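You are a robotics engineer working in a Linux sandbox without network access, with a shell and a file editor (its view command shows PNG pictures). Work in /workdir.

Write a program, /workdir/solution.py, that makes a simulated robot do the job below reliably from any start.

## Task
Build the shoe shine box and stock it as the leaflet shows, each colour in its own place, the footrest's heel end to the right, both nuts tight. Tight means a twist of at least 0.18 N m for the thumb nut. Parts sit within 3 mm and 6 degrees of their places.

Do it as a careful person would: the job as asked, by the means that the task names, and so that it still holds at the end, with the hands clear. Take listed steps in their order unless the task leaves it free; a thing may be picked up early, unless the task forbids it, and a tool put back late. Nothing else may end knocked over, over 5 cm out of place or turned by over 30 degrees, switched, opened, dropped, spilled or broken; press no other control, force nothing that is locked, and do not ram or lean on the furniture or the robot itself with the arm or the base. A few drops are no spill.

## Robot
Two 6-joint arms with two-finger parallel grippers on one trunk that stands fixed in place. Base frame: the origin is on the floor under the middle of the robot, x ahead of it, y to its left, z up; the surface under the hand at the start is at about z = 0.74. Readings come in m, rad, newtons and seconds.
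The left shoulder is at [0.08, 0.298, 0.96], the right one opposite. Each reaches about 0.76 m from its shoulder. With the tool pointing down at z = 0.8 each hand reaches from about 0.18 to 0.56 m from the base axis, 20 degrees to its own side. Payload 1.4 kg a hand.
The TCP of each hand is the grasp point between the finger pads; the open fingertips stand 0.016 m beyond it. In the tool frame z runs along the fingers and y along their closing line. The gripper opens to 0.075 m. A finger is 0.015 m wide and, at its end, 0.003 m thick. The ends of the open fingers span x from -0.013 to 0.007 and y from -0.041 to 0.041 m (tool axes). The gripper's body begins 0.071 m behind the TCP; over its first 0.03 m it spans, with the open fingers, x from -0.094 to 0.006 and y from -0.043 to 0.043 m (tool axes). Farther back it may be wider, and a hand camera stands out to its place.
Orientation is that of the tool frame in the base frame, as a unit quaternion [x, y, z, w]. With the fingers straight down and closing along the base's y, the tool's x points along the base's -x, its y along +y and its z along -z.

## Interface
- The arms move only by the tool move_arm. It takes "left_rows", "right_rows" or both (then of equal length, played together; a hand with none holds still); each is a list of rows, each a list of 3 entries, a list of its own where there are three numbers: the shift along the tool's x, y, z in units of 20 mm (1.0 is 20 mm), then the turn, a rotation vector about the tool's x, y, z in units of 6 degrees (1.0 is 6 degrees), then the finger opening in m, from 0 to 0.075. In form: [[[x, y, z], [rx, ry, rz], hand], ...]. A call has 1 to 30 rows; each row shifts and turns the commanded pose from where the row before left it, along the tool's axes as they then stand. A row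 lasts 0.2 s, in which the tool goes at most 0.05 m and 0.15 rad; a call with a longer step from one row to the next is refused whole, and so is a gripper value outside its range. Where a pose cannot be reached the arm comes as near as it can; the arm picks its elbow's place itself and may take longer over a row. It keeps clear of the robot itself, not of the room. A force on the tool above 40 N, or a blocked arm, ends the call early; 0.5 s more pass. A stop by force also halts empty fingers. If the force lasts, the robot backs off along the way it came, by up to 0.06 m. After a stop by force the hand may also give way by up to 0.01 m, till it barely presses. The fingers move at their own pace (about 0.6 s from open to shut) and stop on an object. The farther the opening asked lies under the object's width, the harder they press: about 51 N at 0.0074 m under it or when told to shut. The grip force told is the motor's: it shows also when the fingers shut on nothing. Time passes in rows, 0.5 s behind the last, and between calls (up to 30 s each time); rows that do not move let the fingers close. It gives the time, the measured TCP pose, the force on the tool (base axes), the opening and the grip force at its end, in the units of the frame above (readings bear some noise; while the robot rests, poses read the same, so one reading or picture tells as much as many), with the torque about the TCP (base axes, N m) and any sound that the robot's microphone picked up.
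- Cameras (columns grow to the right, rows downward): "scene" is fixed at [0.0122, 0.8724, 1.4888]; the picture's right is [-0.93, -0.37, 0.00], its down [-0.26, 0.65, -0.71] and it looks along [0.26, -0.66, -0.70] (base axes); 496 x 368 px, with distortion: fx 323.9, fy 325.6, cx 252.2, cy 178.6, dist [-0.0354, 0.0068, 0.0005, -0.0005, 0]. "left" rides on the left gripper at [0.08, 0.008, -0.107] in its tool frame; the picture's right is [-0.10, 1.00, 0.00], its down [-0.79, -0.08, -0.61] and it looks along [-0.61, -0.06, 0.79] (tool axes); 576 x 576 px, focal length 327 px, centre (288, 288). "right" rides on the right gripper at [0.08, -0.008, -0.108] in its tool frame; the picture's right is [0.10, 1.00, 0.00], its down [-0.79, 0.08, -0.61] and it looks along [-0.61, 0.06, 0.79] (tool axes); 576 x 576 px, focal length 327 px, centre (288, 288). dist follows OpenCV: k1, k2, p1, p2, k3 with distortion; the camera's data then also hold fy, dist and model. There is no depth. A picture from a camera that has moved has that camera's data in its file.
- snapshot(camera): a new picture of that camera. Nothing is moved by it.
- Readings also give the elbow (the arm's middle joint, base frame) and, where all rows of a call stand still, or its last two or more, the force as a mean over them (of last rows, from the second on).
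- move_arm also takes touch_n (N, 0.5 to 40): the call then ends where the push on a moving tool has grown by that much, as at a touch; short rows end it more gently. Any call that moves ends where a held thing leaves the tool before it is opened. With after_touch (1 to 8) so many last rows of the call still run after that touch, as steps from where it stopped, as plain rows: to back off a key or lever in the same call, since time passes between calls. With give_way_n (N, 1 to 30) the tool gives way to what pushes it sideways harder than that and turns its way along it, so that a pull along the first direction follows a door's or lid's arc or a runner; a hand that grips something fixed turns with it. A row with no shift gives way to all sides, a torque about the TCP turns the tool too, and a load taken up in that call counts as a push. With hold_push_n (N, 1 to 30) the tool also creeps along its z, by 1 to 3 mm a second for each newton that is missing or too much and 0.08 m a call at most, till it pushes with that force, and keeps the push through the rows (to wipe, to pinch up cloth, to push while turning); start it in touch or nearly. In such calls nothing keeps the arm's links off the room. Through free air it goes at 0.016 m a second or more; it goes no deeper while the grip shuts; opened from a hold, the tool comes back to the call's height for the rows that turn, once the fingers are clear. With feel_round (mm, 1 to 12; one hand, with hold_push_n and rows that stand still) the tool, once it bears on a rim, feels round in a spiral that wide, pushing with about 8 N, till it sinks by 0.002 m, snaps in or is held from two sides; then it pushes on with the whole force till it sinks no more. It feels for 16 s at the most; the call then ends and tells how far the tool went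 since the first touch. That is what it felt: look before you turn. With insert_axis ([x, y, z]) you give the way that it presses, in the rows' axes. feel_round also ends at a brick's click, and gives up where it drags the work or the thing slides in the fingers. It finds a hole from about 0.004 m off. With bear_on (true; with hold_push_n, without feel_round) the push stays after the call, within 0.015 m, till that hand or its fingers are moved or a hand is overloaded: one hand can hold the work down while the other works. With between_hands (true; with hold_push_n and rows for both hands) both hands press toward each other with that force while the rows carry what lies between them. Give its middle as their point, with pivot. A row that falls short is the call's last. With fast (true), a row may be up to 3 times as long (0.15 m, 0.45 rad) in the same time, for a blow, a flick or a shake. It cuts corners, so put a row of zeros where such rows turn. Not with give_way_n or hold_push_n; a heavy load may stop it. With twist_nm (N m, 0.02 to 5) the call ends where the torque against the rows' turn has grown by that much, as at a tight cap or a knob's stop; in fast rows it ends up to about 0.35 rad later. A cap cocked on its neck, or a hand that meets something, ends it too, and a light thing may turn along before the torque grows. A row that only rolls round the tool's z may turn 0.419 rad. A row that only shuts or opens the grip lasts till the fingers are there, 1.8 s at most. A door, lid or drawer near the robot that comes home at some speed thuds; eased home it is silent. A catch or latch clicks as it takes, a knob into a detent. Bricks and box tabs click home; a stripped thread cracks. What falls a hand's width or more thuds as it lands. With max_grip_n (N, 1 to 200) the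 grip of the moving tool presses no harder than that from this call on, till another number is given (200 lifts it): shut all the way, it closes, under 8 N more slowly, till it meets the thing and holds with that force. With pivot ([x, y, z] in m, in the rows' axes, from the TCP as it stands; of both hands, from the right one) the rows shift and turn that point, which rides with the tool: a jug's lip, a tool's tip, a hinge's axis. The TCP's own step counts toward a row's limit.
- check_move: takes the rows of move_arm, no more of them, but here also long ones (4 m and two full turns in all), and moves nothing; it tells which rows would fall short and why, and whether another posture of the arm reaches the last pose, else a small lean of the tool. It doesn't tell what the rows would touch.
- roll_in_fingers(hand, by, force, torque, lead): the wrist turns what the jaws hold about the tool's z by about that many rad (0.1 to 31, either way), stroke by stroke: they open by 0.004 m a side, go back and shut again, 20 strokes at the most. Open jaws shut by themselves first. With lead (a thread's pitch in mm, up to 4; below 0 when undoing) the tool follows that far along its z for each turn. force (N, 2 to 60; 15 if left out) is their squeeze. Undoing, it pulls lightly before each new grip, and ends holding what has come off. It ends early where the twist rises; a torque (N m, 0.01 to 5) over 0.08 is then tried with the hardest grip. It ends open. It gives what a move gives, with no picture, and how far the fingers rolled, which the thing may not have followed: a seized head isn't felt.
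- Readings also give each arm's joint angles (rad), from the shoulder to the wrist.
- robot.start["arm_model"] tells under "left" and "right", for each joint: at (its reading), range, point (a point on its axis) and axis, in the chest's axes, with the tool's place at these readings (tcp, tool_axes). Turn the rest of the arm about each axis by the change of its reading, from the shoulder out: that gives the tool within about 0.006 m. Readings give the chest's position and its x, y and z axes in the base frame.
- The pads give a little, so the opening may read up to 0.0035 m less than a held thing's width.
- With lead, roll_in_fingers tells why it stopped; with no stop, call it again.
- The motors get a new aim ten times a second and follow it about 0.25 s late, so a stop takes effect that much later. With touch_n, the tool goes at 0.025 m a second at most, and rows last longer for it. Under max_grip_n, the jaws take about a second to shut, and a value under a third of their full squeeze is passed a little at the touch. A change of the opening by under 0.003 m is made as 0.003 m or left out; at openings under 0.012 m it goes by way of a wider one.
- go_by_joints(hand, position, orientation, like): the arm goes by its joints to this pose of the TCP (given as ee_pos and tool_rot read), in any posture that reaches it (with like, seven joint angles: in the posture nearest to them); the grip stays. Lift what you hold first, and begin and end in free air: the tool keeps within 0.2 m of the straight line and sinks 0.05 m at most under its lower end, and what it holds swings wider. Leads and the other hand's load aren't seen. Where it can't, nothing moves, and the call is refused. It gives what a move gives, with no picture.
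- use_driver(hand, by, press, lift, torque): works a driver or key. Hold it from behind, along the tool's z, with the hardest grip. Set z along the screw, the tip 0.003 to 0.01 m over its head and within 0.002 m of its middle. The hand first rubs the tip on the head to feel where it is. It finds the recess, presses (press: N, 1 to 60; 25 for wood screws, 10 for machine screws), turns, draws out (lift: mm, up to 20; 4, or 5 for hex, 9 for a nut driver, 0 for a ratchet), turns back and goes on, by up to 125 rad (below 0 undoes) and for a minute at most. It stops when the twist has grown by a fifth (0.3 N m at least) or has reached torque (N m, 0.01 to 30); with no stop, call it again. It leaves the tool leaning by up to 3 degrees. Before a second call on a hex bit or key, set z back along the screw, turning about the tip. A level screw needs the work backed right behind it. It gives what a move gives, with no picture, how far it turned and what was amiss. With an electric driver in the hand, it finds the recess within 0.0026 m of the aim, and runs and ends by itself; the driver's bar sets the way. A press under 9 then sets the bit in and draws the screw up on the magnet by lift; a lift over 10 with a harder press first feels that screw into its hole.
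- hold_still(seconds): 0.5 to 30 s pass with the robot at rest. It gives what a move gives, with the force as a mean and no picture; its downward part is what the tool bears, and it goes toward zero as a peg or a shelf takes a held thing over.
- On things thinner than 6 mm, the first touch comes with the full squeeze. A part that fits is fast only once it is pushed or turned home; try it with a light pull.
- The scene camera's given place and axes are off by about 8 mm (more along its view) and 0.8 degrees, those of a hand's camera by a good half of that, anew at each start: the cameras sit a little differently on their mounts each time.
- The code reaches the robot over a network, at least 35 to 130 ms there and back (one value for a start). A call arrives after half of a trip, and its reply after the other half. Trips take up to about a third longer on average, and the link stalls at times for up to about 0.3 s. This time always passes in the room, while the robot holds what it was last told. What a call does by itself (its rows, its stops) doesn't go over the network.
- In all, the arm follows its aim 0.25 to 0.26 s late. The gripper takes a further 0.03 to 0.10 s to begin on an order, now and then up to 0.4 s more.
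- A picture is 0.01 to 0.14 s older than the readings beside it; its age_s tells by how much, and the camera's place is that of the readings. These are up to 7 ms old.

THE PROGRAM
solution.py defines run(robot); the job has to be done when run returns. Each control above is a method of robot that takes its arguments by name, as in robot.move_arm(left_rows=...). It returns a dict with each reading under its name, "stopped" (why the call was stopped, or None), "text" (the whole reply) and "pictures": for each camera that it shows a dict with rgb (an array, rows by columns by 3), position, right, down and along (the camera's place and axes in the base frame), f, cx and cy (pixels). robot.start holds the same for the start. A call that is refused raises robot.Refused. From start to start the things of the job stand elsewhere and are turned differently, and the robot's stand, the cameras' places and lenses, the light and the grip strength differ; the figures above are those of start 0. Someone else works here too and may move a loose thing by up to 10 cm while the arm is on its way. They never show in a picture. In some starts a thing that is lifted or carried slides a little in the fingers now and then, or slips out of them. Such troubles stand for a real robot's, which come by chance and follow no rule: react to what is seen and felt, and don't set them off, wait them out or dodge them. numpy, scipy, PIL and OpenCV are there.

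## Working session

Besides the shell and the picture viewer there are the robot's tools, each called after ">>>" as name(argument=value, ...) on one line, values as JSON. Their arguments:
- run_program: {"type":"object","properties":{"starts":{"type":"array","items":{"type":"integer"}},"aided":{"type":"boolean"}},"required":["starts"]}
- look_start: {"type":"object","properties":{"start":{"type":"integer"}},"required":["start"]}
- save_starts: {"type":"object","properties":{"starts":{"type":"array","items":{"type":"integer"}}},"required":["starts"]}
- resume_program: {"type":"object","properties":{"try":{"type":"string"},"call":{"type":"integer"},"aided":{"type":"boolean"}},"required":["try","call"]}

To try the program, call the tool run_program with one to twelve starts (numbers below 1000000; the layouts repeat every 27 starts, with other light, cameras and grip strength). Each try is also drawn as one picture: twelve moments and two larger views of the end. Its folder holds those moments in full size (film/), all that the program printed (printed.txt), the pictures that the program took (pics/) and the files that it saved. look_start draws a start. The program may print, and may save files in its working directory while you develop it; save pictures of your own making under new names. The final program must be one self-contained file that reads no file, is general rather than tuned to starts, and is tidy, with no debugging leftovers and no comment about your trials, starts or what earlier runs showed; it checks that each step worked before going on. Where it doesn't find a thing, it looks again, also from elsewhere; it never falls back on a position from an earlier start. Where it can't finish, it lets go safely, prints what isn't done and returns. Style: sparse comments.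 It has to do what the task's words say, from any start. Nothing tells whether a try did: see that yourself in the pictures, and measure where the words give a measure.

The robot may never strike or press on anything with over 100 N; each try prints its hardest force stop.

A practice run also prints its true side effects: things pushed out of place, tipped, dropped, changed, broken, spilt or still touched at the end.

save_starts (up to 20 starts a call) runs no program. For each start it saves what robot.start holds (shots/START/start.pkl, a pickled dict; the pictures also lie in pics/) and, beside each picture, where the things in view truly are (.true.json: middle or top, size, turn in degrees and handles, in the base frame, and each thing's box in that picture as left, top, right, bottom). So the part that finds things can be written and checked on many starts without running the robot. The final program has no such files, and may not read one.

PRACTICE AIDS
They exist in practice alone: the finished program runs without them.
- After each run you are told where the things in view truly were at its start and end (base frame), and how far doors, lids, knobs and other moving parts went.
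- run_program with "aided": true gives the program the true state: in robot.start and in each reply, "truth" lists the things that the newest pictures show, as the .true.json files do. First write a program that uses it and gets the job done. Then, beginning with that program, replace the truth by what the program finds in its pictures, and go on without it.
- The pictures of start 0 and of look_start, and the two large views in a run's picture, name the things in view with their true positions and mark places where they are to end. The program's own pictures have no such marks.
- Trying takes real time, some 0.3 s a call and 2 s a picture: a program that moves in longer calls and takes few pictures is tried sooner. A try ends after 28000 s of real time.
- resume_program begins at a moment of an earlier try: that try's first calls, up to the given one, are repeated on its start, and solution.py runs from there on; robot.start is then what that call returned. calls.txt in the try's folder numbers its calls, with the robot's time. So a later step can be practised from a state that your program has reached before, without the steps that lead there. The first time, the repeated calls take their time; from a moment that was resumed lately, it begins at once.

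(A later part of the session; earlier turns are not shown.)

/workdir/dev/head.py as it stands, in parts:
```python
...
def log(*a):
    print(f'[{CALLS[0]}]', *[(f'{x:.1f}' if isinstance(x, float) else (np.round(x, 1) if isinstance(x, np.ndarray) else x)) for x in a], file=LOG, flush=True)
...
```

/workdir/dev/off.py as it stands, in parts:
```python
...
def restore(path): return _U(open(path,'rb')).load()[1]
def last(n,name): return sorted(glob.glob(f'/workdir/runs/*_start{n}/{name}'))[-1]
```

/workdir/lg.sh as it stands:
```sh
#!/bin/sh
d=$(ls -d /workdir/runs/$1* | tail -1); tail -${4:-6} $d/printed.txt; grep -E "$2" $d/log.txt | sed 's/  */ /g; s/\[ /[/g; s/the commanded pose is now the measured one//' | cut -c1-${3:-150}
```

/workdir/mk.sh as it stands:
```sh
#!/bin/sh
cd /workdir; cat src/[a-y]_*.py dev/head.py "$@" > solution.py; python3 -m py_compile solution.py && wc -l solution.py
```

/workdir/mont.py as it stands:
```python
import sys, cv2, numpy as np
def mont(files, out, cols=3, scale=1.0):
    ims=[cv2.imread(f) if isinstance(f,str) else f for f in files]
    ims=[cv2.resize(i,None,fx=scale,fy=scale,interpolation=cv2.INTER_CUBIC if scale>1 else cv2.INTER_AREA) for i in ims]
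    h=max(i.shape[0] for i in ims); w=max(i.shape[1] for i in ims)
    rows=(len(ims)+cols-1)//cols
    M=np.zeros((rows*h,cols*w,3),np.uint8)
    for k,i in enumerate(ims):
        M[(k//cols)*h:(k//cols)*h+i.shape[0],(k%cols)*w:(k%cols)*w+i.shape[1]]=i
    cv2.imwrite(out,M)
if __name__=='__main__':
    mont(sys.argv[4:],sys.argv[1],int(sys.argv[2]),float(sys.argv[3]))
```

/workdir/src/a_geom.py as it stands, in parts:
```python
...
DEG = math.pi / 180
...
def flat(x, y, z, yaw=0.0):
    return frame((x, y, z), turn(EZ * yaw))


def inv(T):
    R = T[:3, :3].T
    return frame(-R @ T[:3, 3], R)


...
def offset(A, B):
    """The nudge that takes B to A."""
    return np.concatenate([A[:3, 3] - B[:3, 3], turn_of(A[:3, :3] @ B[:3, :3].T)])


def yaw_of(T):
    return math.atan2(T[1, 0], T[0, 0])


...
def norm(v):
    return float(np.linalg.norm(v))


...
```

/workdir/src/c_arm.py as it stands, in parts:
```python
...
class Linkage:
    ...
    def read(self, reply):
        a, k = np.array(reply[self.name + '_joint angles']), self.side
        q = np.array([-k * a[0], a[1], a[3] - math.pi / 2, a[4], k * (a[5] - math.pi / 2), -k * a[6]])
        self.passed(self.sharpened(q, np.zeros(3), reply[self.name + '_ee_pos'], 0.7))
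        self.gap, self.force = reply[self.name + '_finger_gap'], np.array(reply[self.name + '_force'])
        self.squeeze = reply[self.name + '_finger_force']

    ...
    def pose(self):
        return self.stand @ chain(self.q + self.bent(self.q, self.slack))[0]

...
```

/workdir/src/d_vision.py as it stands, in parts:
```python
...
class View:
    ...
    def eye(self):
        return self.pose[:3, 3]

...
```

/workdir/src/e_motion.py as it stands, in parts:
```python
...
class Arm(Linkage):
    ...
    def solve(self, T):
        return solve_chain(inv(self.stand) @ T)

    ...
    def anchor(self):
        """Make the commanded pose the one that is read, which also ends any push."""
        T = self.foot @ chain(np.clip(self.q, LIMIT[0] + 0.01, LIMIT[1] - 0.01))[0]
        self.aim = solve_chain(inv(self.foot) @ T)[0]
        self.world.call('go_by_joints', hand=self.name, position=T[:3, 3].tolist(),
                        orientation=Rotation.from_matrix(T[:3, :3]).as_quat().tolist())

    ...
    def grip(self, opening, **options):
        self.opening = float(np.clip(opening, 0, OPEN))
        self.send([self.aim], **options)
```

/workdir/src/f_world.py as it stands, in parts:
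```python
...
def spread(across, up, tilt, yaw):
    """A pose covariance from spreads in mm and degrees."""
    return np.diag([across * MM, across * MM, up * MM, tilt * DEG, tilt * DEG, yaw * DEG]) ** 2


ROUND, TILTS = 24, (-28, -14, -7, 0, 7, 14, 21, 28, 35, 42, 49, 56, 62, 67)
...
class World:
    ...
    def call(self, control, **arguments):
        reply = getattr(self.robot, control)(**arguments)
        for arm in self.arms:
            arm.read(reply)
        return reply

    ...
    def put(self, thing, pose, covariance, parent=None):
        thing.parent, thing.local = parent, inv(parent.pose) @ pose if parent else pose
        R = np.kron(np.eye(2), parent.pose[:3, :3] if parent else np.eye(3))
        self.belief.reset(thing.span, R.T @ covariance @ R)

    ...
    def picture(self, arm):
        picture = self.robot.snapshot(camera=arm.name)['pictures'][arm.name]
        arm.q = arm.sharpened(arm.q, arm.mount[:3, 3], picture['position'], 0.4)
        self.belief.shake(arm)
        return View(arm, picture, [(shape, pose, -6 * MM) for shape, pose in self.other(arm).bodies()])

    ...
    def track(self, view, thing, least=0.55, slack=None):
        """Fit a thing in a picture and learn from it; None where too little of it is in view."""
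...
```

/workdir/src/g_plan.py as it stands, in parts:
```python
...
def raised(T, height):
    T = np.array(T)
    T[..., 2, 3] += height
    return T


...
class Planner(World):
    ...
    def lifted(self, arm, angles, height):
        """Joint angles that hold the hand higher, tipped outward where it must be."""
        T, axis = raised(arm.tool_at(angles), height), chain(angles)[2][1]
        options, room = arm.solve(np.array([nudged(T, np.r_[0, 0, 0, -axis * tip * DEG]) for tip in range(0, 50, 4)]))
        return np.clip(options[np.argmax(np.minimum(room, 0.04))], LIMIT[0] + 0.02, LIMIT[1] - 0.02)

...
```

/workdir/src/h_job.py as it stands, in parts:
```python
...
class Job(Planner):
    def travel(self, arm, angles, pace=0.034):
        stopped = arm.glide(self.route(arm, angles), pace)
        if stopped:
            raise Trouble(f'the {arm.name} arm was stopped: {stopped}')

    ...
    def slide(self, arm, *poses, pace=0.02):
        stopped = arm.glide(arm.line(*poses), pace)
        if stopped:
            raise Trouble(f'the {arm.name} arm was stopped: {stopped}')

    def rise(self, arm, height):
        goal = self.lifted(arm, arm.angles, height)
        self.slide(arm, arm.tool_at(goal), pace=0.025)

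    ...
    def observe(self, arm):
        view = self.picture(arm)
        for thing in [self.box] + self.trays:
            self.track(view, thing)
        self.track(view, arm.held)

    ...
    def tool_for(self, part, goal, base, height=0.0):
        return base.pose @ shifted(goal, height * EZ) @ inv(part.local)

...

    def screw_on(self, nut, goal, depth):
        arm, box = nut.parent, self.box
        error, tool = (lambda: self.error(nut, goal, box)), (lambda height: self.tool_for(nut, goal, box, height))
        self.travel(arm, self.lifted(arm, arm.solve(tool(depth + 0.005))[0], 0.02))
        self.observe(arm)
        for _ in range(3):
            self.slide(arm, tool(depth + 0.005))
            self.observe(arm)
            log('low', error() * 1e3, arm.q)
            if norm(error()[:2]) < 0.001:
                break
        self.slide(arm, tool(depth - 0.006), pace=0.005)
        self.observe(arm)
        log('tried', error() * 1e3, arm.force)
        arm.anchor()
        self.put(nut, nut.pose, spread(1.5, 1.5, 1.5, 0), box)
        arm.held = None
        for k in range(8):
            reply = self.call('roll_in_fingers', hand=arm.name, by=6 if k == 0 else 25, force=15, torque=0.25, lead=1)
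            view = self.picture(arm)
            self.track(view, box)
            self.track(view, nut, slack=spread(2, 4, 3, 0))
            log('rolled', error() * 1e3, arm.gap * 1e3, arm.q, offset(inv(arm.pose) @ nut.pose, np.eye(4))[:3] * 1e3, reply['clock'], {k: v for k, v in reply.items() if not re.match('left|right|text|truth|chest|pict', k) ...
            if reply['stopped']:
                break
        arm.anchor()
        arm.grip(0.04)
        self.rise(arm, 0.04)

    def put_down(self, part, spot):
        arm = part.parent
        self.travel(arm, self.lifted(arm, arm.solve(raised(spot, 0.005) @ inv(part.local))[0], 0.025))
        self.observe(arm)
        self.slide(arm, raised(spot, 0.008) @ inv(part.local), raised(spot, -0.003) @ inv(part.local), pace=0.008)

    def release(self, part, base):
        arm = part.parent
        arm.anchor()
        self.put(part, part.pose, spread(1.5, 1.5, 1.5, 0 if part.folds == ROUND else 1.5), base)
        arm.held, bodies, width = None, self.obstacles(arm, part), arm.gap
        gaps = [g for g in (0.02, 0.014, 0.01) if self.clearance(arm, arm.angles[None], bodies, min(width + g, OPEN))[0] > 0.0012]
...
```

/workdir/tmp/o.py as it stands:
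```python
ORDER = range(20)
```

View /workdir/runs/016_start26/film.png

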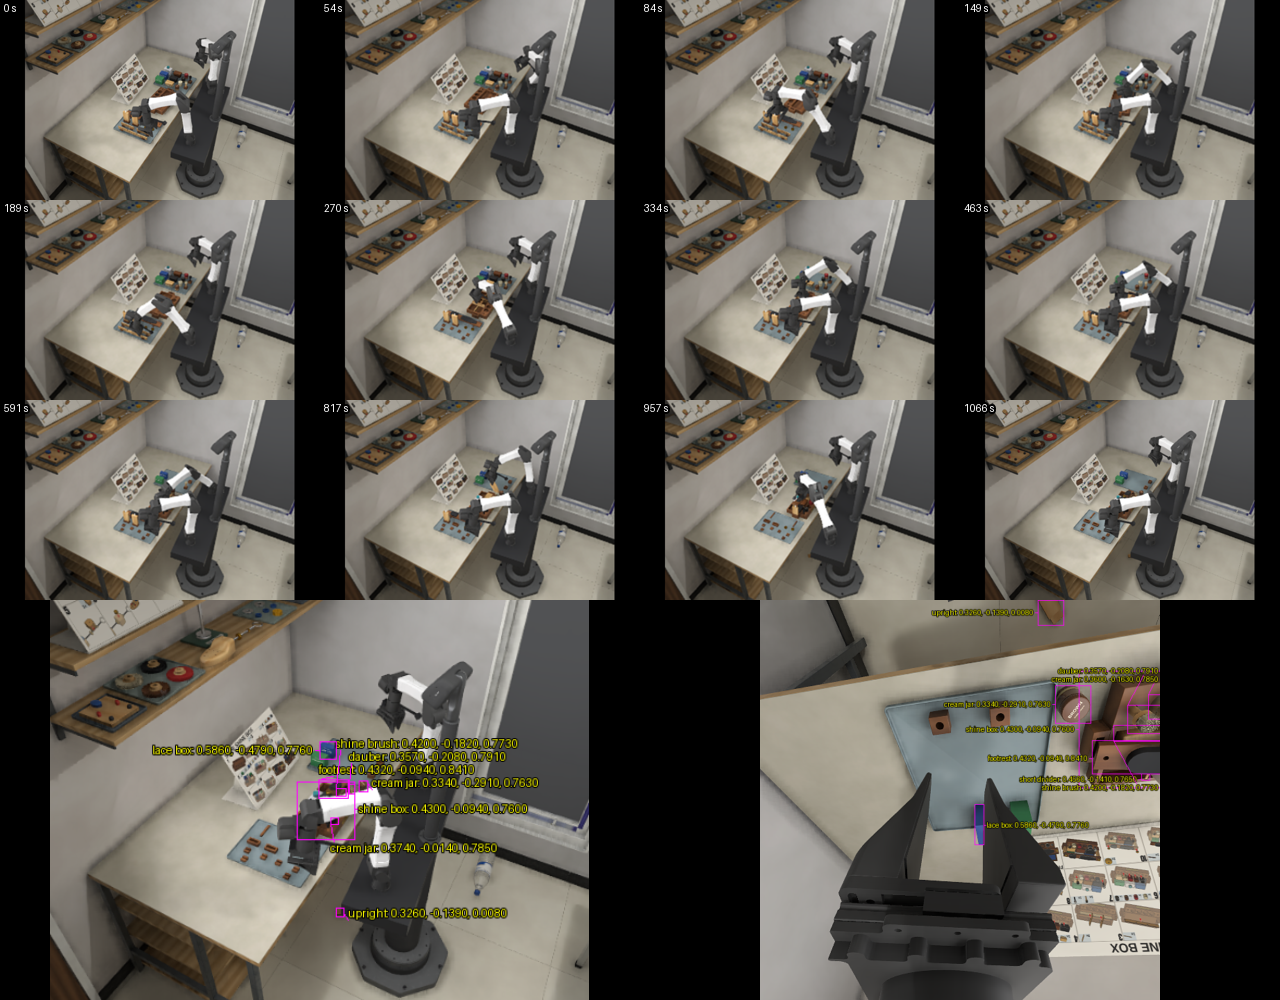

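```bash
cd /workdir; ./lg.sh 016_start26 "^\[(37[2-9]|38[0-4])\]" 260 0; ./lg.sh 016_start26 "PLAN|FAIL|low|tried|felt|down|seen|said m|said r|in hand|RESULT|gripped|rolled|missing" 300 0 | awk -F'[][]' '$2>470' | grep -v felt | tail -32
```

```text
[372] gripped 15.6 55.4 [-1.2 -2.6 -0. -14.2 4.7 9.8]
[374] track right upright q 0.77 n 124 s 2 [1.5 -1.6 0.5 -15.5 -16.1 -14.8]
[374] in hand [-0.9 0.1 0. 18.4 -21.9 7.8]
[376] track right box q 0.73 n 210 s 15 [-0.3 2. 0.3 2.3 0.4 3.2]
[376] track right stock tray q 0.65 n 36 s 14 [0. -0.8 0.6 -1.4 -0.8 -0.7]
[376] track right upright q 0.51 n 124 s 11 [0. 0.1 -0. 1.9 0.6 7.5]
[378] track right box q 0.59 n 121 s 20 [-1.7 2. -0.2 2.7 2.7 2.5]
[378] track right stock tray q 0.95 n 28 s 5 [-0.2 -0.5 0.2 -0.5 0.2 0.1]
[378] track right upright q 0.40 n 124 s 11 [-0.3 0. 0.4 -0.8 -2.3 8.8]
[378] low [-3.5 46.7 77.9 159.9 15.4 -0.7]
[380] track right box q 0.53 n 120 s 11 [-2.1 -0.2 -1.2 -1.2 4.4 1.8]
[380] track right stock tray q 0.94 n 28 s 8 [-1.4 -1.1 -0.4 -1.8 3.4 -0.5]
[380] track right upright q 0.39 n 124 s 11 [-0.2 0.1 0.4 -0.4 -2. 8.9]
[380] low [-5.7 46.7 77.7 160.6 17.2 5.4]
[382] track right box q 0.55 n 118 s 10 [-1.7 -0.8 -1.2 -1.6 3.9 -0.1]
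[382] track right stock tray q 0.98 n 27 s 0 [-0. -0. 0. -0. 0. 0.1]
[382] track right upright q 0.42 n 124 s 11 [-0.2 0.1 0.2 -0.1 -2.3 8.8]
[382] low [-6.3 49.2 77.7 164.3 18.8 3.1]
[383] tried [-23. 51.6 47.7 153.3 79.4 -5.3] [0.2 1.2 3.8]
[512] low [-1.2 -2.8 20.6 -19.5 15.7 -0.5]
[514] low [-1.6 -2.7 22.4 -16.5 13.6 0.1]
[516] low [-1.8 -2.3 26. -13.7 11.8 -3.3]
[517] tried [-2.3 -3.1 6.7 -18.6 15.5 -2. ] [3.1 -2.7 -2.4]
[518] down [-3.2 -2. -11.3 -7.9 15.1 3. ] [0.8 -0.6 -2. ]
[519] seen [-3.9 -1.5 -11.7 -7.4 17.1 2.6]
[524] low [-3. -3. 21.2 -18.1 16.4 1.9]
[526] low [-1.3 -2.1 30.3 -8.6 3.2 -1.5]
[528] low [-2.2 0.9 26.8 -5.8 15. 5.9]
[529] tried [-2.4 -1.3 11.4 -13.8 13.1 -0.7] [3.3 -2.5 -2. ]
[530] down [-4.1 -2.7 -6.8 -15.6 16.6 4.3] [0.4 -0.1 -0.7]
[531] seen [-3.6 -2.7 -6. -14.6 15.5 3.2]
[536] low [-1.8 -3.1 26.2 -13.9 10.8 -0.8]
[538] low [-0.4 -0.6 29. -3.2 3.3 -0.5]
[539] tried [-1.8 -2.8 17. -11.3 5.5 2.6] [-0.6 1.3 -2. ]
[540] down [-1.9 -0.7 -4.4 -4. 9. 2. ] [-2.1 3.1 -2.9]
[541] seen [-1.9 -0.8 -4.1 -3.8 8.9 2. ]
[545] RESULT footrest [-3.2 -1.2 -4.8 -6.3 14.2 4.4]
[545] PLAN nut 1.8 left [0. 0. 19.] 0.0 (0, 0) False
[549] gripped 25.5 55.4 [3.1 -0.9 3.3 -8.3 -15.5 0.7]
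[551] in hand [3.1 -0.2 3.6 -2.5 48.2 -0.3]
[555] low [2. 0.8 19.8 8.2 -4.6 0. ] [-0.7 0.7 -0.4 1.3 -0. 1.8]
[557] low [3.1 -0.3 19.6 -0.9 -7.6 0. ] [-0.7 0.7 -0.4 1.3 -0.1 1.8]
[559] low [1. 2.2 19.7 7.5 -8.4 0. ] [-0.7 0.7 -0.4 1.3 -0.1 1.8]
[561] tried [1.3 4.5 15.6 21.9 -9. 0. ] [0.6 -0.8 2.5]
[563] said roll_in_fingers fingers rolled: 0.0 | strokes: 0 | stopped: the grip shut on nothing
[564] rolled [1.2 4.7 15.6 23.6 -6.1 0. ] 0.0 [-0.7 0.6 -0.3 1.2 -0. 1.9] [4.9 0.8 18.3] 1007.4 {'stopped': 'the grip shut on nothing', 'clock': 1007.4, 'fingers rolled': 0.0, 'strokes': 0}
[567] PLAN nut 1.5 left [-0. -1.9 18.8] 14.0 (0, 0) [432.1 -90.7 881.8]
[571] gripped 25.5 55.3 [0.2 -0.5 1. -2.4 -3.3 -1.8]
[573] in hand [-0.2 0. 1.1 0.9 40.7 0.3]
[580] PLAN nut 2.0 right [0. 0. 19.] 0.0 (0, 0) False
[584] FAIL nut Trouble('the nut is not where it was')
```

```bash
cd /workdir; ./lg.sh 016_start14 "PLAN|FAIL|low|tried|felt|down|seen|said m|said r|in hand|RESULT|gripped|rolled|missing" 125 0 | sed 's/said move_arm the \(left\|right\) tool went since the first touch//' | head -40;  ./lg.sh 016_start14 "PLAN|FAIL|RESULT|rolled|said r" 200 0 | tail -42
```

```text
[37] missing []
[42] gripped 8.8 59.9 [-0.5 0.3 0.2 -0.6 3. 1.5]
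[50] PLAN long divider 1.8 left [-2.9 0. 29.5] 21.0 (0, 0) False
[55] gripped 4.1 59.6 [-2.7 -1.2 -0.6 2. 7.9 -3.7]
[57] in hand [-2.5 -0.1 0.7 -1.9 15.6 0.9]
[61] low [-2.4 -1.9 32.9 -9.2 8.7 4.4]
[63] low [0.5 -0.1 36.4 -0.4 0.9 -1.8]
[64] tried [-1. 0.3 25.7 -1. -3.5 2.3] [1.7 -0.2 0.9]
[65] down [-0.3 -0.7 13. -1.3 -6.5 0.2] [-4.1 3.5 4.3]
[66] seen [-0.4 0. 13.1 -2.7 -21.7 -6.3]
[71] low [0.5 1.1 35.4 1.8 -1.1 1.2]
[72] tried [-1.3 -0.1 20.5 -4.1 4.8 -3.4] [-5.8 3.9 -0.5]
[73] down [-0.7 -0.7 11.6 1.6 0.3 -2.4] [-2.7 1.4 5.6]
[74] seen [0.8 -0. 12.7 2.8 -26.7 -4.1]
[79] low [0.8 0.5 36.1 1.6 -0.7 0.7]
[80] tried [-0.7 -0.3 21.4 -3.2 2.4 -3.6] [-1. 1.3 -0.1]
[81] down [0.8 -0.8 11.1 1.9 -2. -4.7] [2.2 0.5 5.9]
[82] seen [1.2 -0.1 11.9 3.6 -27.8 -4.5]
[87] low [-1.3 0.8 34.3 -1.5 -0.6 3.5]
[89] low [-1.1 0.2 33.7 1.3 5.1 -2.2]
[90] tried [-1.2 0.3 23.3 0.1 4.8 -0.5] [-2.9 2.4 -0.8]
[91] down [2.7 1.9 11.4 8.1 -15.1 1.5] [1.3 -0.3 4.8]
[92] seen [4.1 1.9 12.1 9.4 -24.4 2.3]
[97] low [-1. 0.5 38.3 2.6 2.7 -0.5]
[98] tried [0.4 -0.3 24.5 2.2 2.3 -3.8] [-1.9 0.8 0. ]
[99] down [1.6 -0.6 10.8 -1.9 -14.2 -1.8] [-2. 1.3 3.9]
[100] seen [1.8 -0.3 10.7 -0.9 -16.2 -4.5]
[105] low [-0.9 0.1 30.9 1.1 2.5 -2.1]
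[106] tried [-0. 0.3 19.2 -0.4 1.8 -1.2] [-2.5 1.3 0.2]
[107] down [0.8 1.3 11.1 3.8 -9. 2.4] [2.8 -2.5 5.5]
[108] seen [2.2 0.7 11.2 3. -18.1 0.3]
[113] low [-0.2 0.7 30.6 3.1 -1.3 2.2]
[114] tried [1.3 -0. 22. 1.1 -1.7 -2.5] [-6.4 4.2 -0.8]
[115] down [1.2 0.3 10.2 2.4 -9.1 0.1] [-3.3 3.2 2.8]
[116] seen [2.2 -0.3 10.3 2.6 -23.2 -4.3]
[121] low [-0.4 0.7 37.3 3.2 3.6 1.6]
[122] tried [-0.3 -0.3 20.4 0.9 -0.1 -1.2] [-0.5 -0.6 0.7]
[123] down [2.9 1.8 10.3 7.9 -15.3 2. ] [-0.4 0.5 4.6]
[124] seen [3.8 1.8 10.7 8.9 -19.1 3.1]
[126] FAIL long divider Trouble('the long divider does not go in')
[50] PLAN long divider 1.8 left [-2.9 0. 29.5] 21.0 (0, 0) False
[126] FAIL long divider Trouble('the long divider does not go in')
[131] PLAN short divider 1.6 left [-36.9 0. 31.5] 21.0 (0, 0) False
[225] FAIL short divider Trouble('the short divider does not go in')
[230] PLAN short divider 1.8 right [-35.9 0. 28.8] 14.0 (0, 0) False
[248] RESULT short divider [-0.9 -0.4 -4.5 2.1 2.8 0.4]
[248] FAIL black brush Trouble('the black brush cannot be reached')
[252] FAIL brown brush Trouble('the brown brush cannot be reached')
[256] FAIL natural brush Trouble('the natural brush cannot be reached')
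[260] FAIL blue carton Trouble('the blue carton cannot be reached')
[264] FAIL flask Trouble('the flask cannot be reached')
[268] FAIL green carton Trouble('the green carton cannot be reached')
[272] PLAN black jar 2.2 right [0. 0. 47.] 0.0 (0, 0) False
[294] RESULT black jar [1.5 0.7 -0.2 19.8 -32.5 0. ]
[294] PLAN brown jar 2.2 right [0. 0. 47.] 0.0 (0, 0) False
[313] RESULT brown jar [-0.2 -0.2 1.9 11.7 -15.9 0. ]
[313] PLAN oxblood jar 2.2 right [0. 0. 47.] 0.0 (0, 0) False
[332] RESULT oxblood jar [-0.4 -0.5 1.5 10.7 -19.2 0. ]
[332] PLAN neutral jar 2.2 right [0. 0. 47.] 0.0 (0, 0) False
[353] RESULT neutral jar [0.9 0.7 1.5 10.3 -28.3 0. ]
[353] PLAN black dauber 2.1 right [0.7 0.7 72.4] 7.0 (0, 0) False
[372] RESULT black dauber [0.5 1.4 -2. -19.6 10.5 0. ]
[372] PLAN natural dauber 2.2 right [0. 0. 72.5] 0.0 (0, 0) False
[399] RESULT natural dauber [0.8 0.6 -1.6 6.8 -8.8 0. ]
[399] PLAN upright 2.0 left [0. 2.9 103.5] 21.0 (0, 0) [460. 133.4 750.7]
[419] RESULT upright [-0.4 -0.6 -2.8 -13.3 0.3 -6.9]
[419] PLAN upright 1.5 right [-4.6 0. 102.6] 35.0 (5, 0) False
[443] RESULT upright [0.4 -0. 0.5 -1.8 -5.8 -5.8]
[443] PLAN upright 1.6 left [0. 4.6 102.6] 35.0 (0, 0) False
[467] RESULT upright [0.1 -0.3 0.2 -1.3 0.5 -10.1]
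[467] PLAN footrest 1.8 left [-31.9 0. 10.8] 14.0 (0, 0) False
[500] RESULT footrest [0.8 0. -0.2 4.5 -2.9 -0.9]
[500] PLAN nut 2.0 left [0. 0. 19.] 0.0 (0, 0) False
[507] FAIL nut Trouble('the left arm was stopped: stopped in row 4 (left hand): the held thing left the tool; ')
[512] PLAN nut 1.9 left [-2.8 0.7 18.5] 21.0 (0, 0) [461.3 -18.2 881.8]
[515] FAIL nut Trouble('the nut is not where it was')
```

```bash
cd /workdir; cat > vp.py <<'E'
import sys,glob,cv2,re,numpy as np
from mont import mont
d=sorted(glob.glob('/workdir/runs/'+sys.argv[1]+'*'))[-1];fs=sorted((f for f in glob.glob(d+'/pics/*.png') if 'scene' not in f),key=lambda f:int(f.split('/')[-1].split('_')[0]))
calls=[int(l.split()[0]) for l in open(d+'/calls.txt') if 'snapshot' in l]
fs=fs[len(fs)-len(calls):] if len(fs)>=len(calls) else fs; calls=calls[len(calls)-len(fs):]
ims=[]
for a in sys.argv[4:]:
    k=min((i for i,c in enumerate(calls) if c>=int(a)),default=len(calls)-1)
    im=np.ascontiguousarray(cv2.imread(fs[k])[:400][::-1,::-1]); cv2.putText(im,str(calls[k]),(5,390),0,0.8,(0,0,255),2); ims.append(im)
mont(ims,'/workdir/tmp/a.png',int(sys.argv[2]),float(sys.argv[3]))
E
python3 vp.py 016_start14 3 0.9 63 66 82 505 514 518
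```

```text
(no output)
```

View /workdir/tmp/a.png

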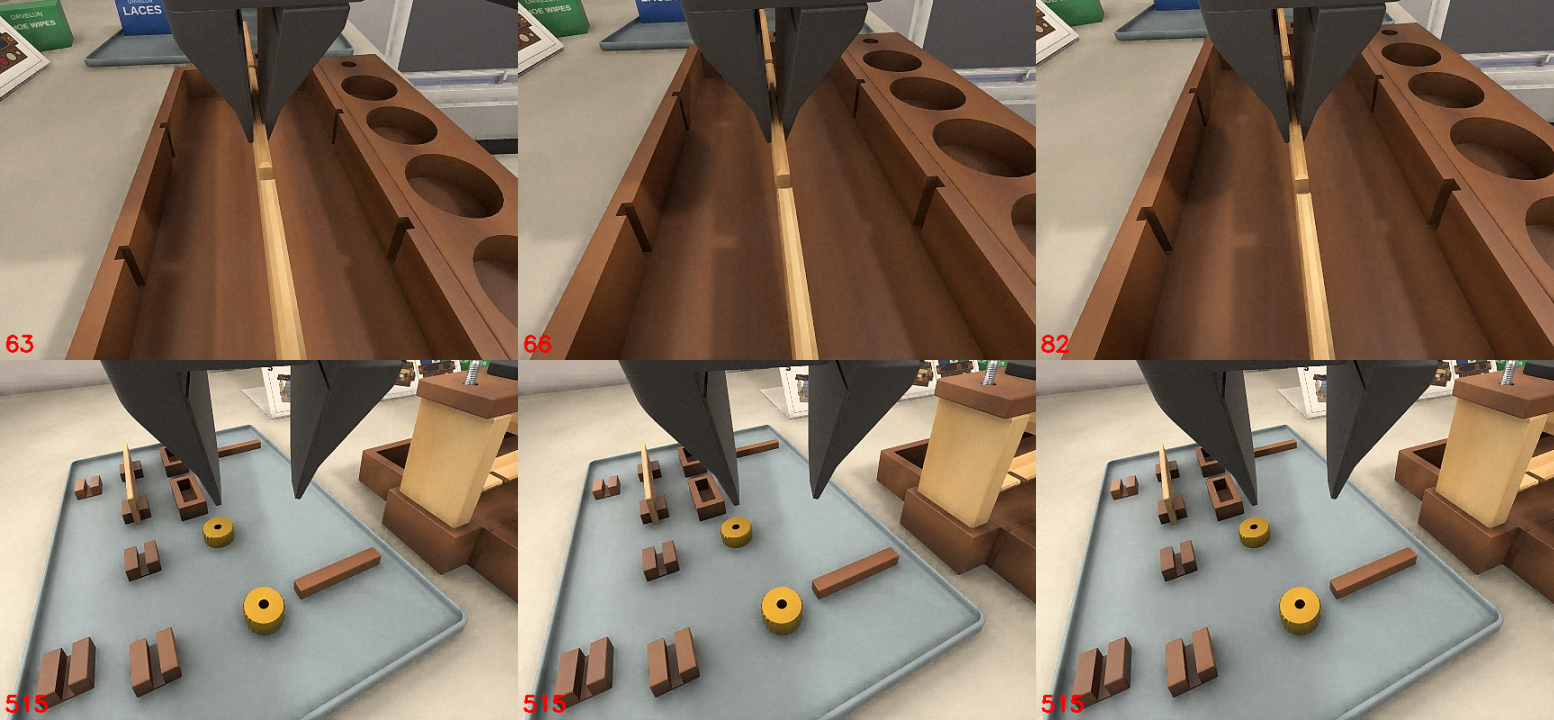

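```bash
cd /workdir; python3 vp.py 016_start26 3 0.9 370 374 376 378 559 561; python3 - <<'E'
exec(open('dev/off.py').read())
job=restore(last(26,'s15.pk'))
print(job.box.pose[:3,3],yaw_of(job.box.pose)/DEG)
E
sed -n '244,252p;368,384p' runs/016_start26/calls.txt | tr '\n' ';'; echo; sed -n '500,508p' runs/016_start14/calls.txt | tr '\n' ';'
```

```text
[ 0.43 -0.09  0.74] -93.98819869125843
244 467.4 s move_arm;245 467.5 s snapshot;246 469.9 s move_arm;247 470.9 s move_arm;248 472.9 s move_arm;249 473.0 s snapshot;250 475.1 s move_arm;251 475.9 s go_by_joints;252 476.7 s go_by_joints;368 709.1 s move_arm;369 714.5 s move_arm;370 714.6 s snapshot;371 717.2 s move_arm;372 718.2 s move_arm;373 720.2 s move_arm;374 720.4 s snapshot;375 727.6 s move_arm;376 727.7 s snapshot;377 730.1 s move_arm;378 730.2 s snapshot;379 732.6 s move_arm;380 732.7 s snapshot;381 735.2 s move_arm;382 735.3 s snapshot;383 739.7 s move_arm;384 740.5 s go_by_joints;
500 906.1 s snapshot;501 913.3 s move_arm;502 915.5 s move_arm;503 915.7 s snapshot;504 917.9 s move_arm;505 918.9 s move_arm;506 920.2 s move_arm;507 921.0 s go_by_joints;508 921.9 s go_by_joints;
```

View /workdir/tmp/a.png

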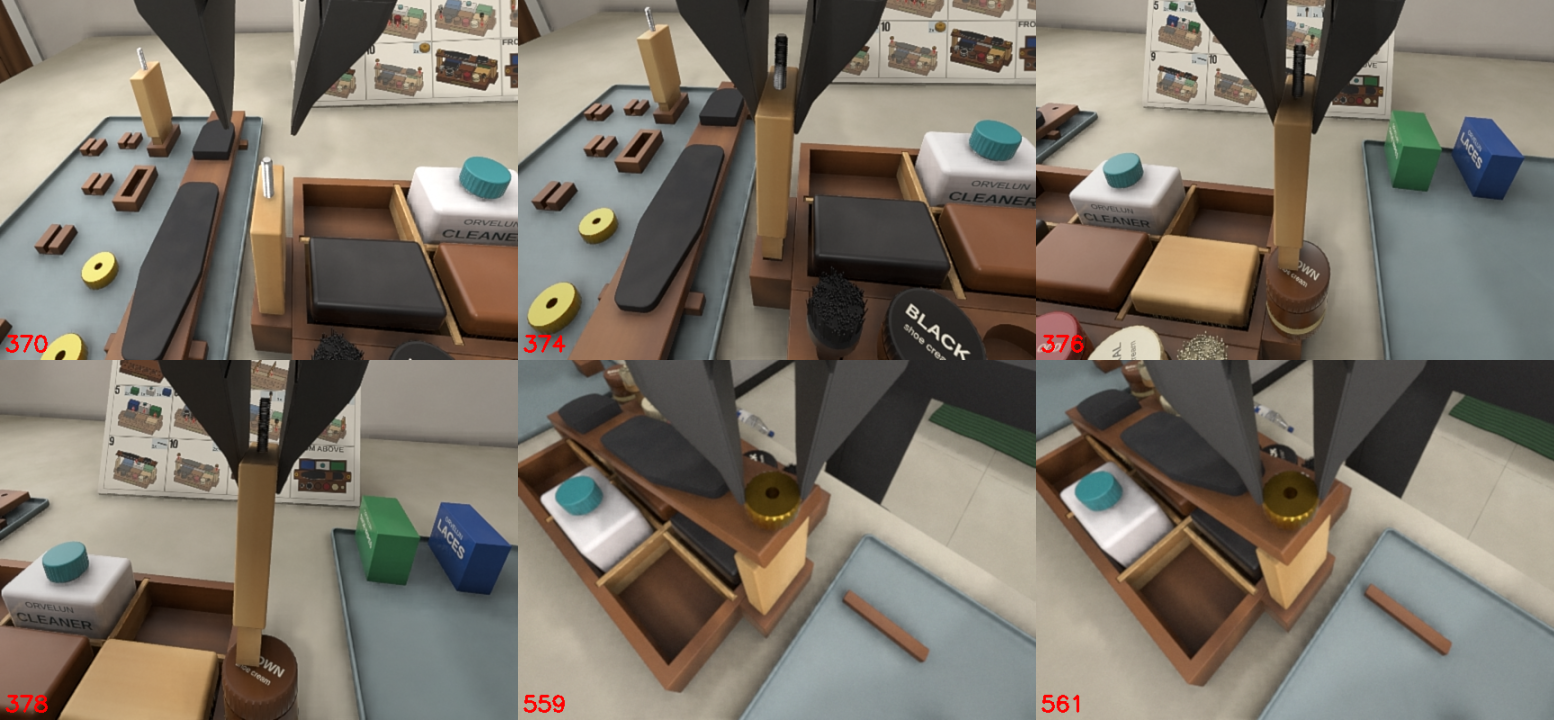

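```bash
cd /workdir; python3 - <<'E'
s=open('src/h_job.py').read()
a=s.index("    def screw_on("); b=s.index("    def put_down(")
s=s[:a]+'''    def screw_on(self, nut, goal, depth):
        arm, box = nut.parent, self.box
        goals = goal @ nut.twins[::-1]
        angles, room = arm.solve(box.pose @ raised(goals, depth) @ inv(nut.local))
        fine = np.tile(room > 0.07, 2)
        runs = [np.cumprod(fine[k:k + 13] & (np.diff(np.tile(angles[:, 5], 2)[k:k + 14], prepend=-9)[:13] > 0)).sum() for k in range(ROUND)]
        k = int(np.argmax(runs))
        goal, stroke = goals[k], (runs[k] - 1) * 2 * math.pi / ROUND
        log('stroke', stroke / DEG, angles[k], runs)
        error, tool = (lambda: self.error(nut, goal, box)), (lambda height, yaw=0: self.tool_for(nut, goal @ flat(0, 0, 0, yaw), box, height))
        self.travel(arm, self.lifted(arm, arm.solve(tool(depth + 0.005))[0], 0.02))
        self.observe(arm)
        for _ in range(3):
            self.slide(arm, tool(depth + 0.005))
            self.observe(arm)
            log('low', error() * 1e3, arm.q)
            if norm(error()[:2]) < 0.001:
                break
        self.slide(arm, tool(depth - 0.008), pace=0.005)
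        self.observe(arm)
        log('tried', error() * 1e3, arm.force)
        self.slide(arm, *[tool(depth - 0.009, -a) for a in np.arange(0.2, stroke, 0.2)], pace=0.02)
        self.observe(arm)
        log('turned', error() * 1e3, arm.force, arm.q)
        arm.anchor()
        self.put(nut, nut.pose, spread(1.5, 1.5, 1.5, 0), box)
        arm.held = None
        for k in range(8):
            reply = self.call('roll_in_fingers', hand=arm.name, by=6.3 if k == 0 else 19, force=15, torque=0.25, lead=1)
            view = self.picture(arm)
            self.track(view, box)
            self.track(view, nut, slack=spread(2, 4, 3, 0))
            log('rolled', error() * 1e3, arm.gap * 1e3, arm.q, offset(inv(arm.pose) @ nut.pose, np.eye(4))[:3] * 1e3, reply['clock'], reply[arm.name + '_torque'])
            if reply['stopped']:
                break
        arm.anchor()
        arm.grip(0.04)
        self.rise(arm, 0.04)

'''+s[b:]
open('src/h_job.py','w').write(s)
E
echo "ORDER = range(15,20)" > tmp/o.py; ./mk.sh dev/x6.py tmp/o.py
```

```text
2010 solution.py
```

>>> run_program(starts=[0,7,25])

```text
start 0: the program ran to its end; ended at 315 s after 126 calls; force stops 0; side effects: none; picture: runs/017_start0/film.png
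truly, at the start (base frame, m): shine box middle [0.364, 0.207, 0.76], turned -73.0 degrees; long divider middle [0.256, 0.623, 0.761], turned -164.0 degrees; short divider middle [0.196, 0.559, 0.761], turned -74.0 degrees; upright middle [0.311, 0.54, 0.814], turned -74.0 degrees; short divider middle [0.34, 0.6, 0.761], turned -74.0 degrees; upright middle [0.392, 0.563, 0.814], turned -74.0 degrees; footrest middle [0.303, 0.454, 0.767], turned 16.0 degrees; cream jar middle [0.354, -0.172, 0.767], turned -118.0 degrees; cream jar middle [0.296, -0.029, 0.767], turned 8.0 degrees; cream jar middle [0.368, -0.241, 0.767], turned -68.0 degrees; cream jar middle [0.316, -0.082, 0.767], turned -162.0 degrees; dauber middle [0.291, -0.201, 0.785], turned 102.0 degrees; dauber middle [0.271, -0.103, 0.785], turned 102.0 degrees; shine brush middle [0.473, -0.117, 0.768], turned 40.0 degrees; shine brush middle [0.452, -0.206, 0.768], turned 12.0 degrees; shine brush middle [0.4, -0.023, 0.768], turned 2.0 degrees
truly, at the end (base frame, m): shine box middle [0.358, 0.19, 0.76], turned -96.0 degrees; long divider middle [0.256, 0.623, 0.761], turned -164.0 degrees; short divider middle [0.196, 0.559, 0.761], turned -74.0 degrees; upright middle [0.311, 0.54, 0.814], turned -74.0 degrees; short divider middle [0.34, 0.6, 0.761], turned -74.0 degrees; upright middle [0.392, 0.563, 0.814], turned -74.0 degrees; footrest middle [0.356, 0.193, 0.793], turned -97.0 degrees; cream jar middle [0.354, -0.172, 0.767], turned -118.0 degrees; cream jar middle [0.296, -0.029, 0.767], turned 8.0 degrees; cream jar middle [0.368, -0.241, 0.767], turned -68.0 degrees; cream jar middle [0.316, -0.082, 0.767], turned -162.0 degrees; dauber middle [0.291, -0.201, 0.785], turned 102.0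 degrees; dauber middle [0.271, -0.103, 0.785], turned 102.0 degrees; shine brush middle [0.473, -0.117, 0.768], turned 40.0 degrees; shine brush middle [0.452, -0.206, 0.768], turned 12.0 degrees; shine brush middle [0.4, -0.023, 0.768], turned 2.0 degrees
failed ['upright', 'upright'] 364s

start 7: the program ran to its end; ended at 655 s after 195 calls; force stops 0; side effects: none; picture: runs/017_start7/film.png
truly, at the start (base frame, m): shine box middle [0.506, -0.013, 0.76], turned -90.0 degrees; long divider middle [0.517, 0.439, 0.761], turned 176.0 degrees; short divider middle [0.439, 0.399, 0.761], turned -94.0 degrees; upright middle [0.54, 0.343, 0.814], turned -94.0 degrees; short divider middle [0.589, 0.39, 0.761], turned -94.0 degrees; upright middle [0.625, 0.337, 0.814], turned -94.0 degrees; footrest middle [0.486, 0.251, 0.767], turned 0.0 degrees; cream jar middle [0.302, -0.357, 0.767], turned 4.0 degrees; cream jar middle [0.34, -0.221, 0.767], turned -115.0 degrees; cream jar middle [0.303, -0.428, 0.767], turned -90.0 degrees; cream jar middle [0.327, -0.29, 0.767], turned -65.0 degrees; dauber middle [0.247, -0.362, 0.785], turned 80.0 degrees; dauber middle [0.271, -0.23, 0.783], turned 122.0 degrees; shine brush middle [0.409, -0.34, 0.768], turned -10.0 degrees; shine brush middle [0.424, -0.253, 0.768], turned -10.0 degrees; lace box middle [0.516, -0.359, 0.776], turned -10.0 degrees
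truly, at the end (base frame, m): shine box middle [0.394, -0.004, 0.76], turned -95.0 degrees; long divider middle [0.517, 0.439, 0.761], turned 176.0 degrees; short divider middle [0.439, 0.4, 0.761], turned -94.0 degrees; upright middle [0.381, -0.156, 0.819], turned 85.0 degrees; short divider middle [0.589, 0.39, 0.761], turned -94.0 degrees; upright middle [0.405, 0.148, 0.82], turned -95.0 degrees; footrest middle [0.392, -0.004, 0.875], turned -94.0 degrees; cream jar middle [0.302, -0.357, 0.767], turned 4.0 degrees; cream jar middle [0.34, -0.221, 0.767], turned -115.0 degrees; cream jar middle [0.303, -0.428, 0.767], turned -90.0 degrees; cream jar middle [0.327, -0.29, 0.767], turned -65.0 degrees; dauber middle [0.247, -0.362, 0.785], turned 80.0 degrees; dauber middle [0.271, -0.23, 0.783], turned 122.0 degrees; shine brush middle [0.409, -0.34, 0.768], turned -10.0 degrees; shine brush middle [0.394, -0.427, 0.768], turned -10.0 degrees; shine brush middle [0.424, -0.253, 0.768], turned -10.0 degrees
failed [] 756s

start 25: the program ran to its end; ended at 564 s after 278 calls; force stops 0; side effects: none; picture: runs/017_start25/film.png
truly, at the start (base frame, m): shine box middle [0.48, -0.15, 0.76], turned 20.0 degrees; long divider middle [0.592, 0.269, 0.761], turned 162.0 degrees; short divider middle [0.507, 0.249, 0.761], turned -108.0 degrees; upright middle [0.592, 0.169, 0.814], turned -108.0 degrees; short divider middle [0.65, 0.203, 0.761], turned -108.0 degrees; upright middle [0.673, 0.144, 0.814], turned -108.0 degrees; footrest middle [0.556, 0.129, 0.767], turned -17.0 degrees; cream jar middle [0.317, -0.498, 0.767], turned -145.0 degrees; cream jar middle [0.353, -0.362, 0.767], turned -120.0 degrees; cream jar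 middle [0.298, -0.565, 0.767], turned -95.0 degrees; cream jar middle [0.257, -0.443, 0.767], turned -170.0 degrees; dauber middle [0.248, -0.495, 0.785], turned 75.0 degrees; dauber middle [0.291, -0.378, 0.783], turned 85.0 degrees; shine brush middle [0.412, -0.487, 0.768], turned -15.0 degrees; shine brush middle [0.389, -0.572, 0.768], turned -15.0 degrees; shine brush middle [0.456, -0.406, 0.768], turned 151.0 degrees
truly, at the end (base frame, m): shine box middle [0.448, -0.119, 0.76], turned -87.0 degrees; long divider middle [0.592, 0.269, 0.761], turned 162.0 degrees; short divider middle [0.507, 0.249, 0.761], turned -108.0 degrees; upright middle [0.457, -0.27, 0.82], turned -87.0 degrees; short divider middle [0.65, 0.203, 0.761], turned -108.0 degrees; upright middle [0.336, 0.029, 0.765], turned -94.0 degrees; footrest middle [0.432, -0.121, 0.837], turned -80.0 degrees; cream jar middle [0.317, -0.498, 0.767], turned -145.0 degrees; cream jar middle [0.353, -0.362, 0.767], turned -120.0 degrees; cream jar middle [0.298, -0.565, 0.767], turned -95.0 degrees; cream jar middle [0.257, -0.443, 0.767], turned -170.0 degrees; dauber middle [0.248, -0.495, 0.785], turned 75.0 degrees; dauber middle [0.291, -0.378, 0.783], turned 85.0 degrees; shine brush middle [0.412, -0.487, 0.768], turned -15.0 degrees; shine brush middle [0.389, -0.572, 0.768], turned -15.0 degrees; shine brush middle [0.456, -0.406, 0.768], turned 151.0 degrees
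failed ['nut'] 713s
```

```bash
cd /workdir; ./lg.sh 017_start7 "PLAN|FAIL|stroke|low|tried|turned|felt|down|seen|said m|said r|RESULT|rolled|missing" 220 0 | sed 's/said move_arm the \(left\|right\) tool went since the first touch//' | tail -48; ./lg.sh 017_start0 "PLAN|FAIL|missing" 200 0;  ./lg.sh 017_start25 "PLAN|FAIL|missing|RESULT|said m.*stop|seen" 150 0
```

```text
[38] missing []
[60] PLAN upright 1.8 left [-3.8 0. 103.1] 28.0 (0, 0) False
[72] low [-2.8 -2.8 29.5 -11.9 12.6 1.6]
[74] low [-2.7 -2.5 31.1 -8.8 10.1 -1.2]
[76] low [-1.4 -1.5 29.3 -6.1 6.2 1.8]
[77] tried [0.5 -0.4 23.7 0.9 -3.8 0.6] [2.1 -2.2 1.1]
[78] down [0.5 0.1 0.2 1. -3.3 0.6] [0.7 -0.7 2. ]
[79] seen [-0.1 0.3 0.7 3.9 6.9 -3.7]
[83] RESULT upright [0.4 0.1 0.3 -3.7 -9.8 0.4]
[83] PLAN upright 1.9 left [0. 3.8 103.1] 28.0 (0, 0) False
[93] low [1.1 -2.8 34. -10.8 0.2 -5.4]
[95] low [-0.7 -0.2 36. 1.6 -0.9 1.3]
[96] tried [-0.2 0.5 28.2 -1.3 -0.5 2.5] [-0.5 0.2 3. ]
[98] : [0.0, -0.0002, -0.0276] | stopped in row 3 (left hand): it sank and bears again, or is held from two sides; 
[99] felt [-0.1 0.7 0.5 -0.8 -1.3 1.5] [-0.2 -0.7 1.5]
[100] seen [-0.1 0.1 0.5 -3.3 1.5 -0.7]
[104] RESULT upright [0.1 0.6 0. 8. -0.6 -4.1]
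[104] PLAN footrest 1.7 left [-1. 0. 14.9] 7.0 (5, 0) False
[114] low [-2. 0. 25.6 -6.2 9. 0.1]
[116] low [0.2 -0.5 29. -4.4 1.1 0.9]
[117] tried [-0.8 -0.6 14.1 -5.6 6.6 -0.2] [-1.8 1.5 -2. ]
[118] down [-0.1 -0.4 -0.1 1.4 -3.6 0.5] [3.5 -3. 4.4]
[119] seen [-0. -0.8 -0.2 2.1 -0.5 -2.2]
[123] RESULT footrest [-0.2 -0.7 -0.5 3.4 -1.5 -1.8]
[123] PLAN nut 1.9 left [0. 0. 19.] 0.0 (0, 0) False
[129] stroke 180.0 [-0.3 0.4 0.1 1.1 0. -1.8] [np.int64(4), np.int64(3), np.int64(2), np.int64(1), np.int64(0), np.int64(0), np.int64(0), np.int64(0), np.int64(0), np.int64(0), np.int64(0), np.int64(0), np.int64(13), np.
[134] low [0.3 1.2 18.3 0.6 1.6 -0. ] [-0.4 0.4 0.1 1.1 0.1 -1.8]
[136] low [-0.5 -0.5 19.9 4.5 -1.8 0. ] [-0.3 0.3 0.1 1.1 0.1 -1.8]
[138] tried [1.4 1.4 15.8 8.1 -7.4 0. ] [1.4 -0.3 5.7]
[141] turned [-1.4 -5.6 15.4 -1.5 2.7 0. ] [-0.8 0.5 3.5] [-0.5 0.5 -0. 1.1 0. 1. ]
[143] said roll_in_fingers heard: thud | fingers rolled: 0.698 | strokes: 1 | stopped: the grip shut on nothing
[144] rolled [-1.9 -5.8 16.2 -0.8 3.9 0. ] 0.0 [-0.5 0.5 -0.1 1.1 0. 0.8] [2.9 -7.3 13.8] 333.7 [0.02, 0.02, -0.05]
[147] PLAN nut 1.7 left [0. 0. 19.] 0.0 (0, 0) [395.4 -1.2 881.8]
[160] PLAN nut 1.9 right [0. 0. 19.] 0.0 (0, 0) False
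[169] stroke 180.0 [0.5 0.4 0.2 1.1 0. -1.8] [np.int64(1), np.int64(0), np.int64(0), np.int64(0), np.int64(0), np.int64(0), np.int64(0), np.int64(0), np.int64(0), np.int64(13), np.int64(13), np.int64(13), np.int64(13), n
[173] low [0.9 -1.6 18.4 -0.8 -1.5 0. ] [0.5 0.3 0.2 1.1 0. -1.7]
[175] low [0.5 -1.5 17.8 -5.2 -0.3 0. ] [0.5 0.3 0.1 1.1 0. -1.7]
[177] low [0.6 0.2 18. 1.7 -1.7 0. ] [0.5 0.3 0.1 1.1 0. -1.7]
[179] tried [-0.1 -0.2 7.6 2.8 -4.5 0. ] [-0.6 -0.4 1.4]
[182] turned [-0.6 -0.7 6.8 3.6 1.3 -0. ] [-0.8 -0.1 2.5] [0.3 0.5 0. 1.1 -0. 1.1]
[184] said roll_in_fingers fingers rolled: 1.344 | strokes: 3
[185] rolled [-1.1 -0.4 6.8 -7.9 21.3 0. ] 75.1 [0.3 0.3 0.2 1.1 -0. 2. ] [-0.3 -0.3 17.8] 464.0 [-0.01, -0.03, 0.04]
[186] said roll_in_fingers fingers rolled: 1.134 | strokes: 3
[187] rolled [-1.1 -0.5 6.8 -5. 24.6 0. ] 74.8 [0.3 0.4 0.1 1.2 -0. 1.6] [-2.7 1.5 22.2] 532.7 [-0.02, 0.04, -0.01]
[188] said roll_in_fingers fingers rolled: 0.419 | strokes: 3
[189] rolled [-2.9 -0.7 7.7 2. 39. -0. ] 74.8 [0.3 0.4 0.2 1.1 -0. 1.9] [-2. 0.7 5. ] 600.5 [0.0, 0.04, 0.04]
[190] said roll_in_fingers fingers rolled: 0.0 | strokes: 0 | stopped: the grip shut on nothing
[191] rolled [-3. -1. 7.4 -5.7 32.7 0. ] 26.2 [0.3 0.5 -0. 1.2 -0. 1. ] [-2.8 0.2 22.5] 647.0 [0.01, -0.01, -0.01]
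[38] missing ['upright']
[50] FAIL upright TypeError("'NoneType' object is not subscriptable")
[54] FAIL upright TypeError("'NoneType' object is not subscriptable")
[58] PLAN footrest 2.0 left [0. 0. 11.] 0.0 (0, 0) False
[76] PLAN nut 1.9 left [0. 0. 19.] 0.0 (0, 0) False
[102] PLAN nut 1.9 left [0. 0. 19.] 0.0 (0, 0) False
[39] missing []
[52] PLAN upright 2.0 left [0. 2.9 103.5] 21.0 (0, 0) [434.2 34.4 750.7]
[70] said move_arm the left tool went since the first touch: [0.0038, -0.0016, -0.0287] | stopped in row 3 (left hand): it sank and bears again, or is
[72] seen [0.5 1.1 -0.3 -19.9 1.3 -12.7]
[76] RESULT upright [0.2 0.9 -1.2 0.5 0.1 -9.3]
[76] PLAN upright 2.1 right [0. 1.9 103.8] 14.0 (0, 0) False
[96] seen [-0. -1.8 28. -5.3 -10.5 -4.7]
[108] said move_arm the right tool went since the first touch: [0.0003, -0.0012, -0.0275] | stopped in row 3 (right hand): it sank and bears again, or
[110] seen [0.2 -0.3 0.4 -23. 3.9 2.1]
[114] RESULT upright [0.1 0.4 0.7 6.4 3.9 0.6]
[114] PLAN upright 1.5 left [0. 5.4 101.9] 42.0 (0, 0) False
[134] seen [9.9 41. 54.9 230.8 -95.1 54.3]
[148] seen [-2.2 50.3 42.6 203.4 -11.3 60.1]
[160] seen [-4.8 -6.9 -6.8 -18.1 21.6 -8.7]
[170] seen [-5.2 -5. -6.5 -13.3 13.3 4.7]
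[182] seen [-2.9 -4. -7. -0.8 21.1 -9.5]
[194] seen [-0.7 -3.3 -5.4 -13.4 10. -3. ]
[206] seen [-1.8 -0.2 -3.1 -0.7 3. 3.2]
[210] RESULT upright [-1.6 -0.3 -3.2 -1.3 2.3 2.8]
[210] PLAN footrest 1.5 left [-33.8 0. 14.1] 28.0 (0, 0) False
[227] seen [-1.3 -0.5 -8. -8.4 -54.6 1.8]
[231] RESULT footrest [-1.5 -1. -8.6 -10.2 -53. 1.6]
[231] PLAN nut 1.7 left [0. 0. 19.] 0.0 (0, 0) False
[255] PLAN nut 1.4 left [-0. -1.9 18.8] 14.0 (0, 0) [441.5 -71.4 881.8]
[268] PLAN nut 2.0 right [0. 0. 17.5] 0.0 (0, 0) False
[272] FAIL nut Trouble('the nut is not where it was')
```

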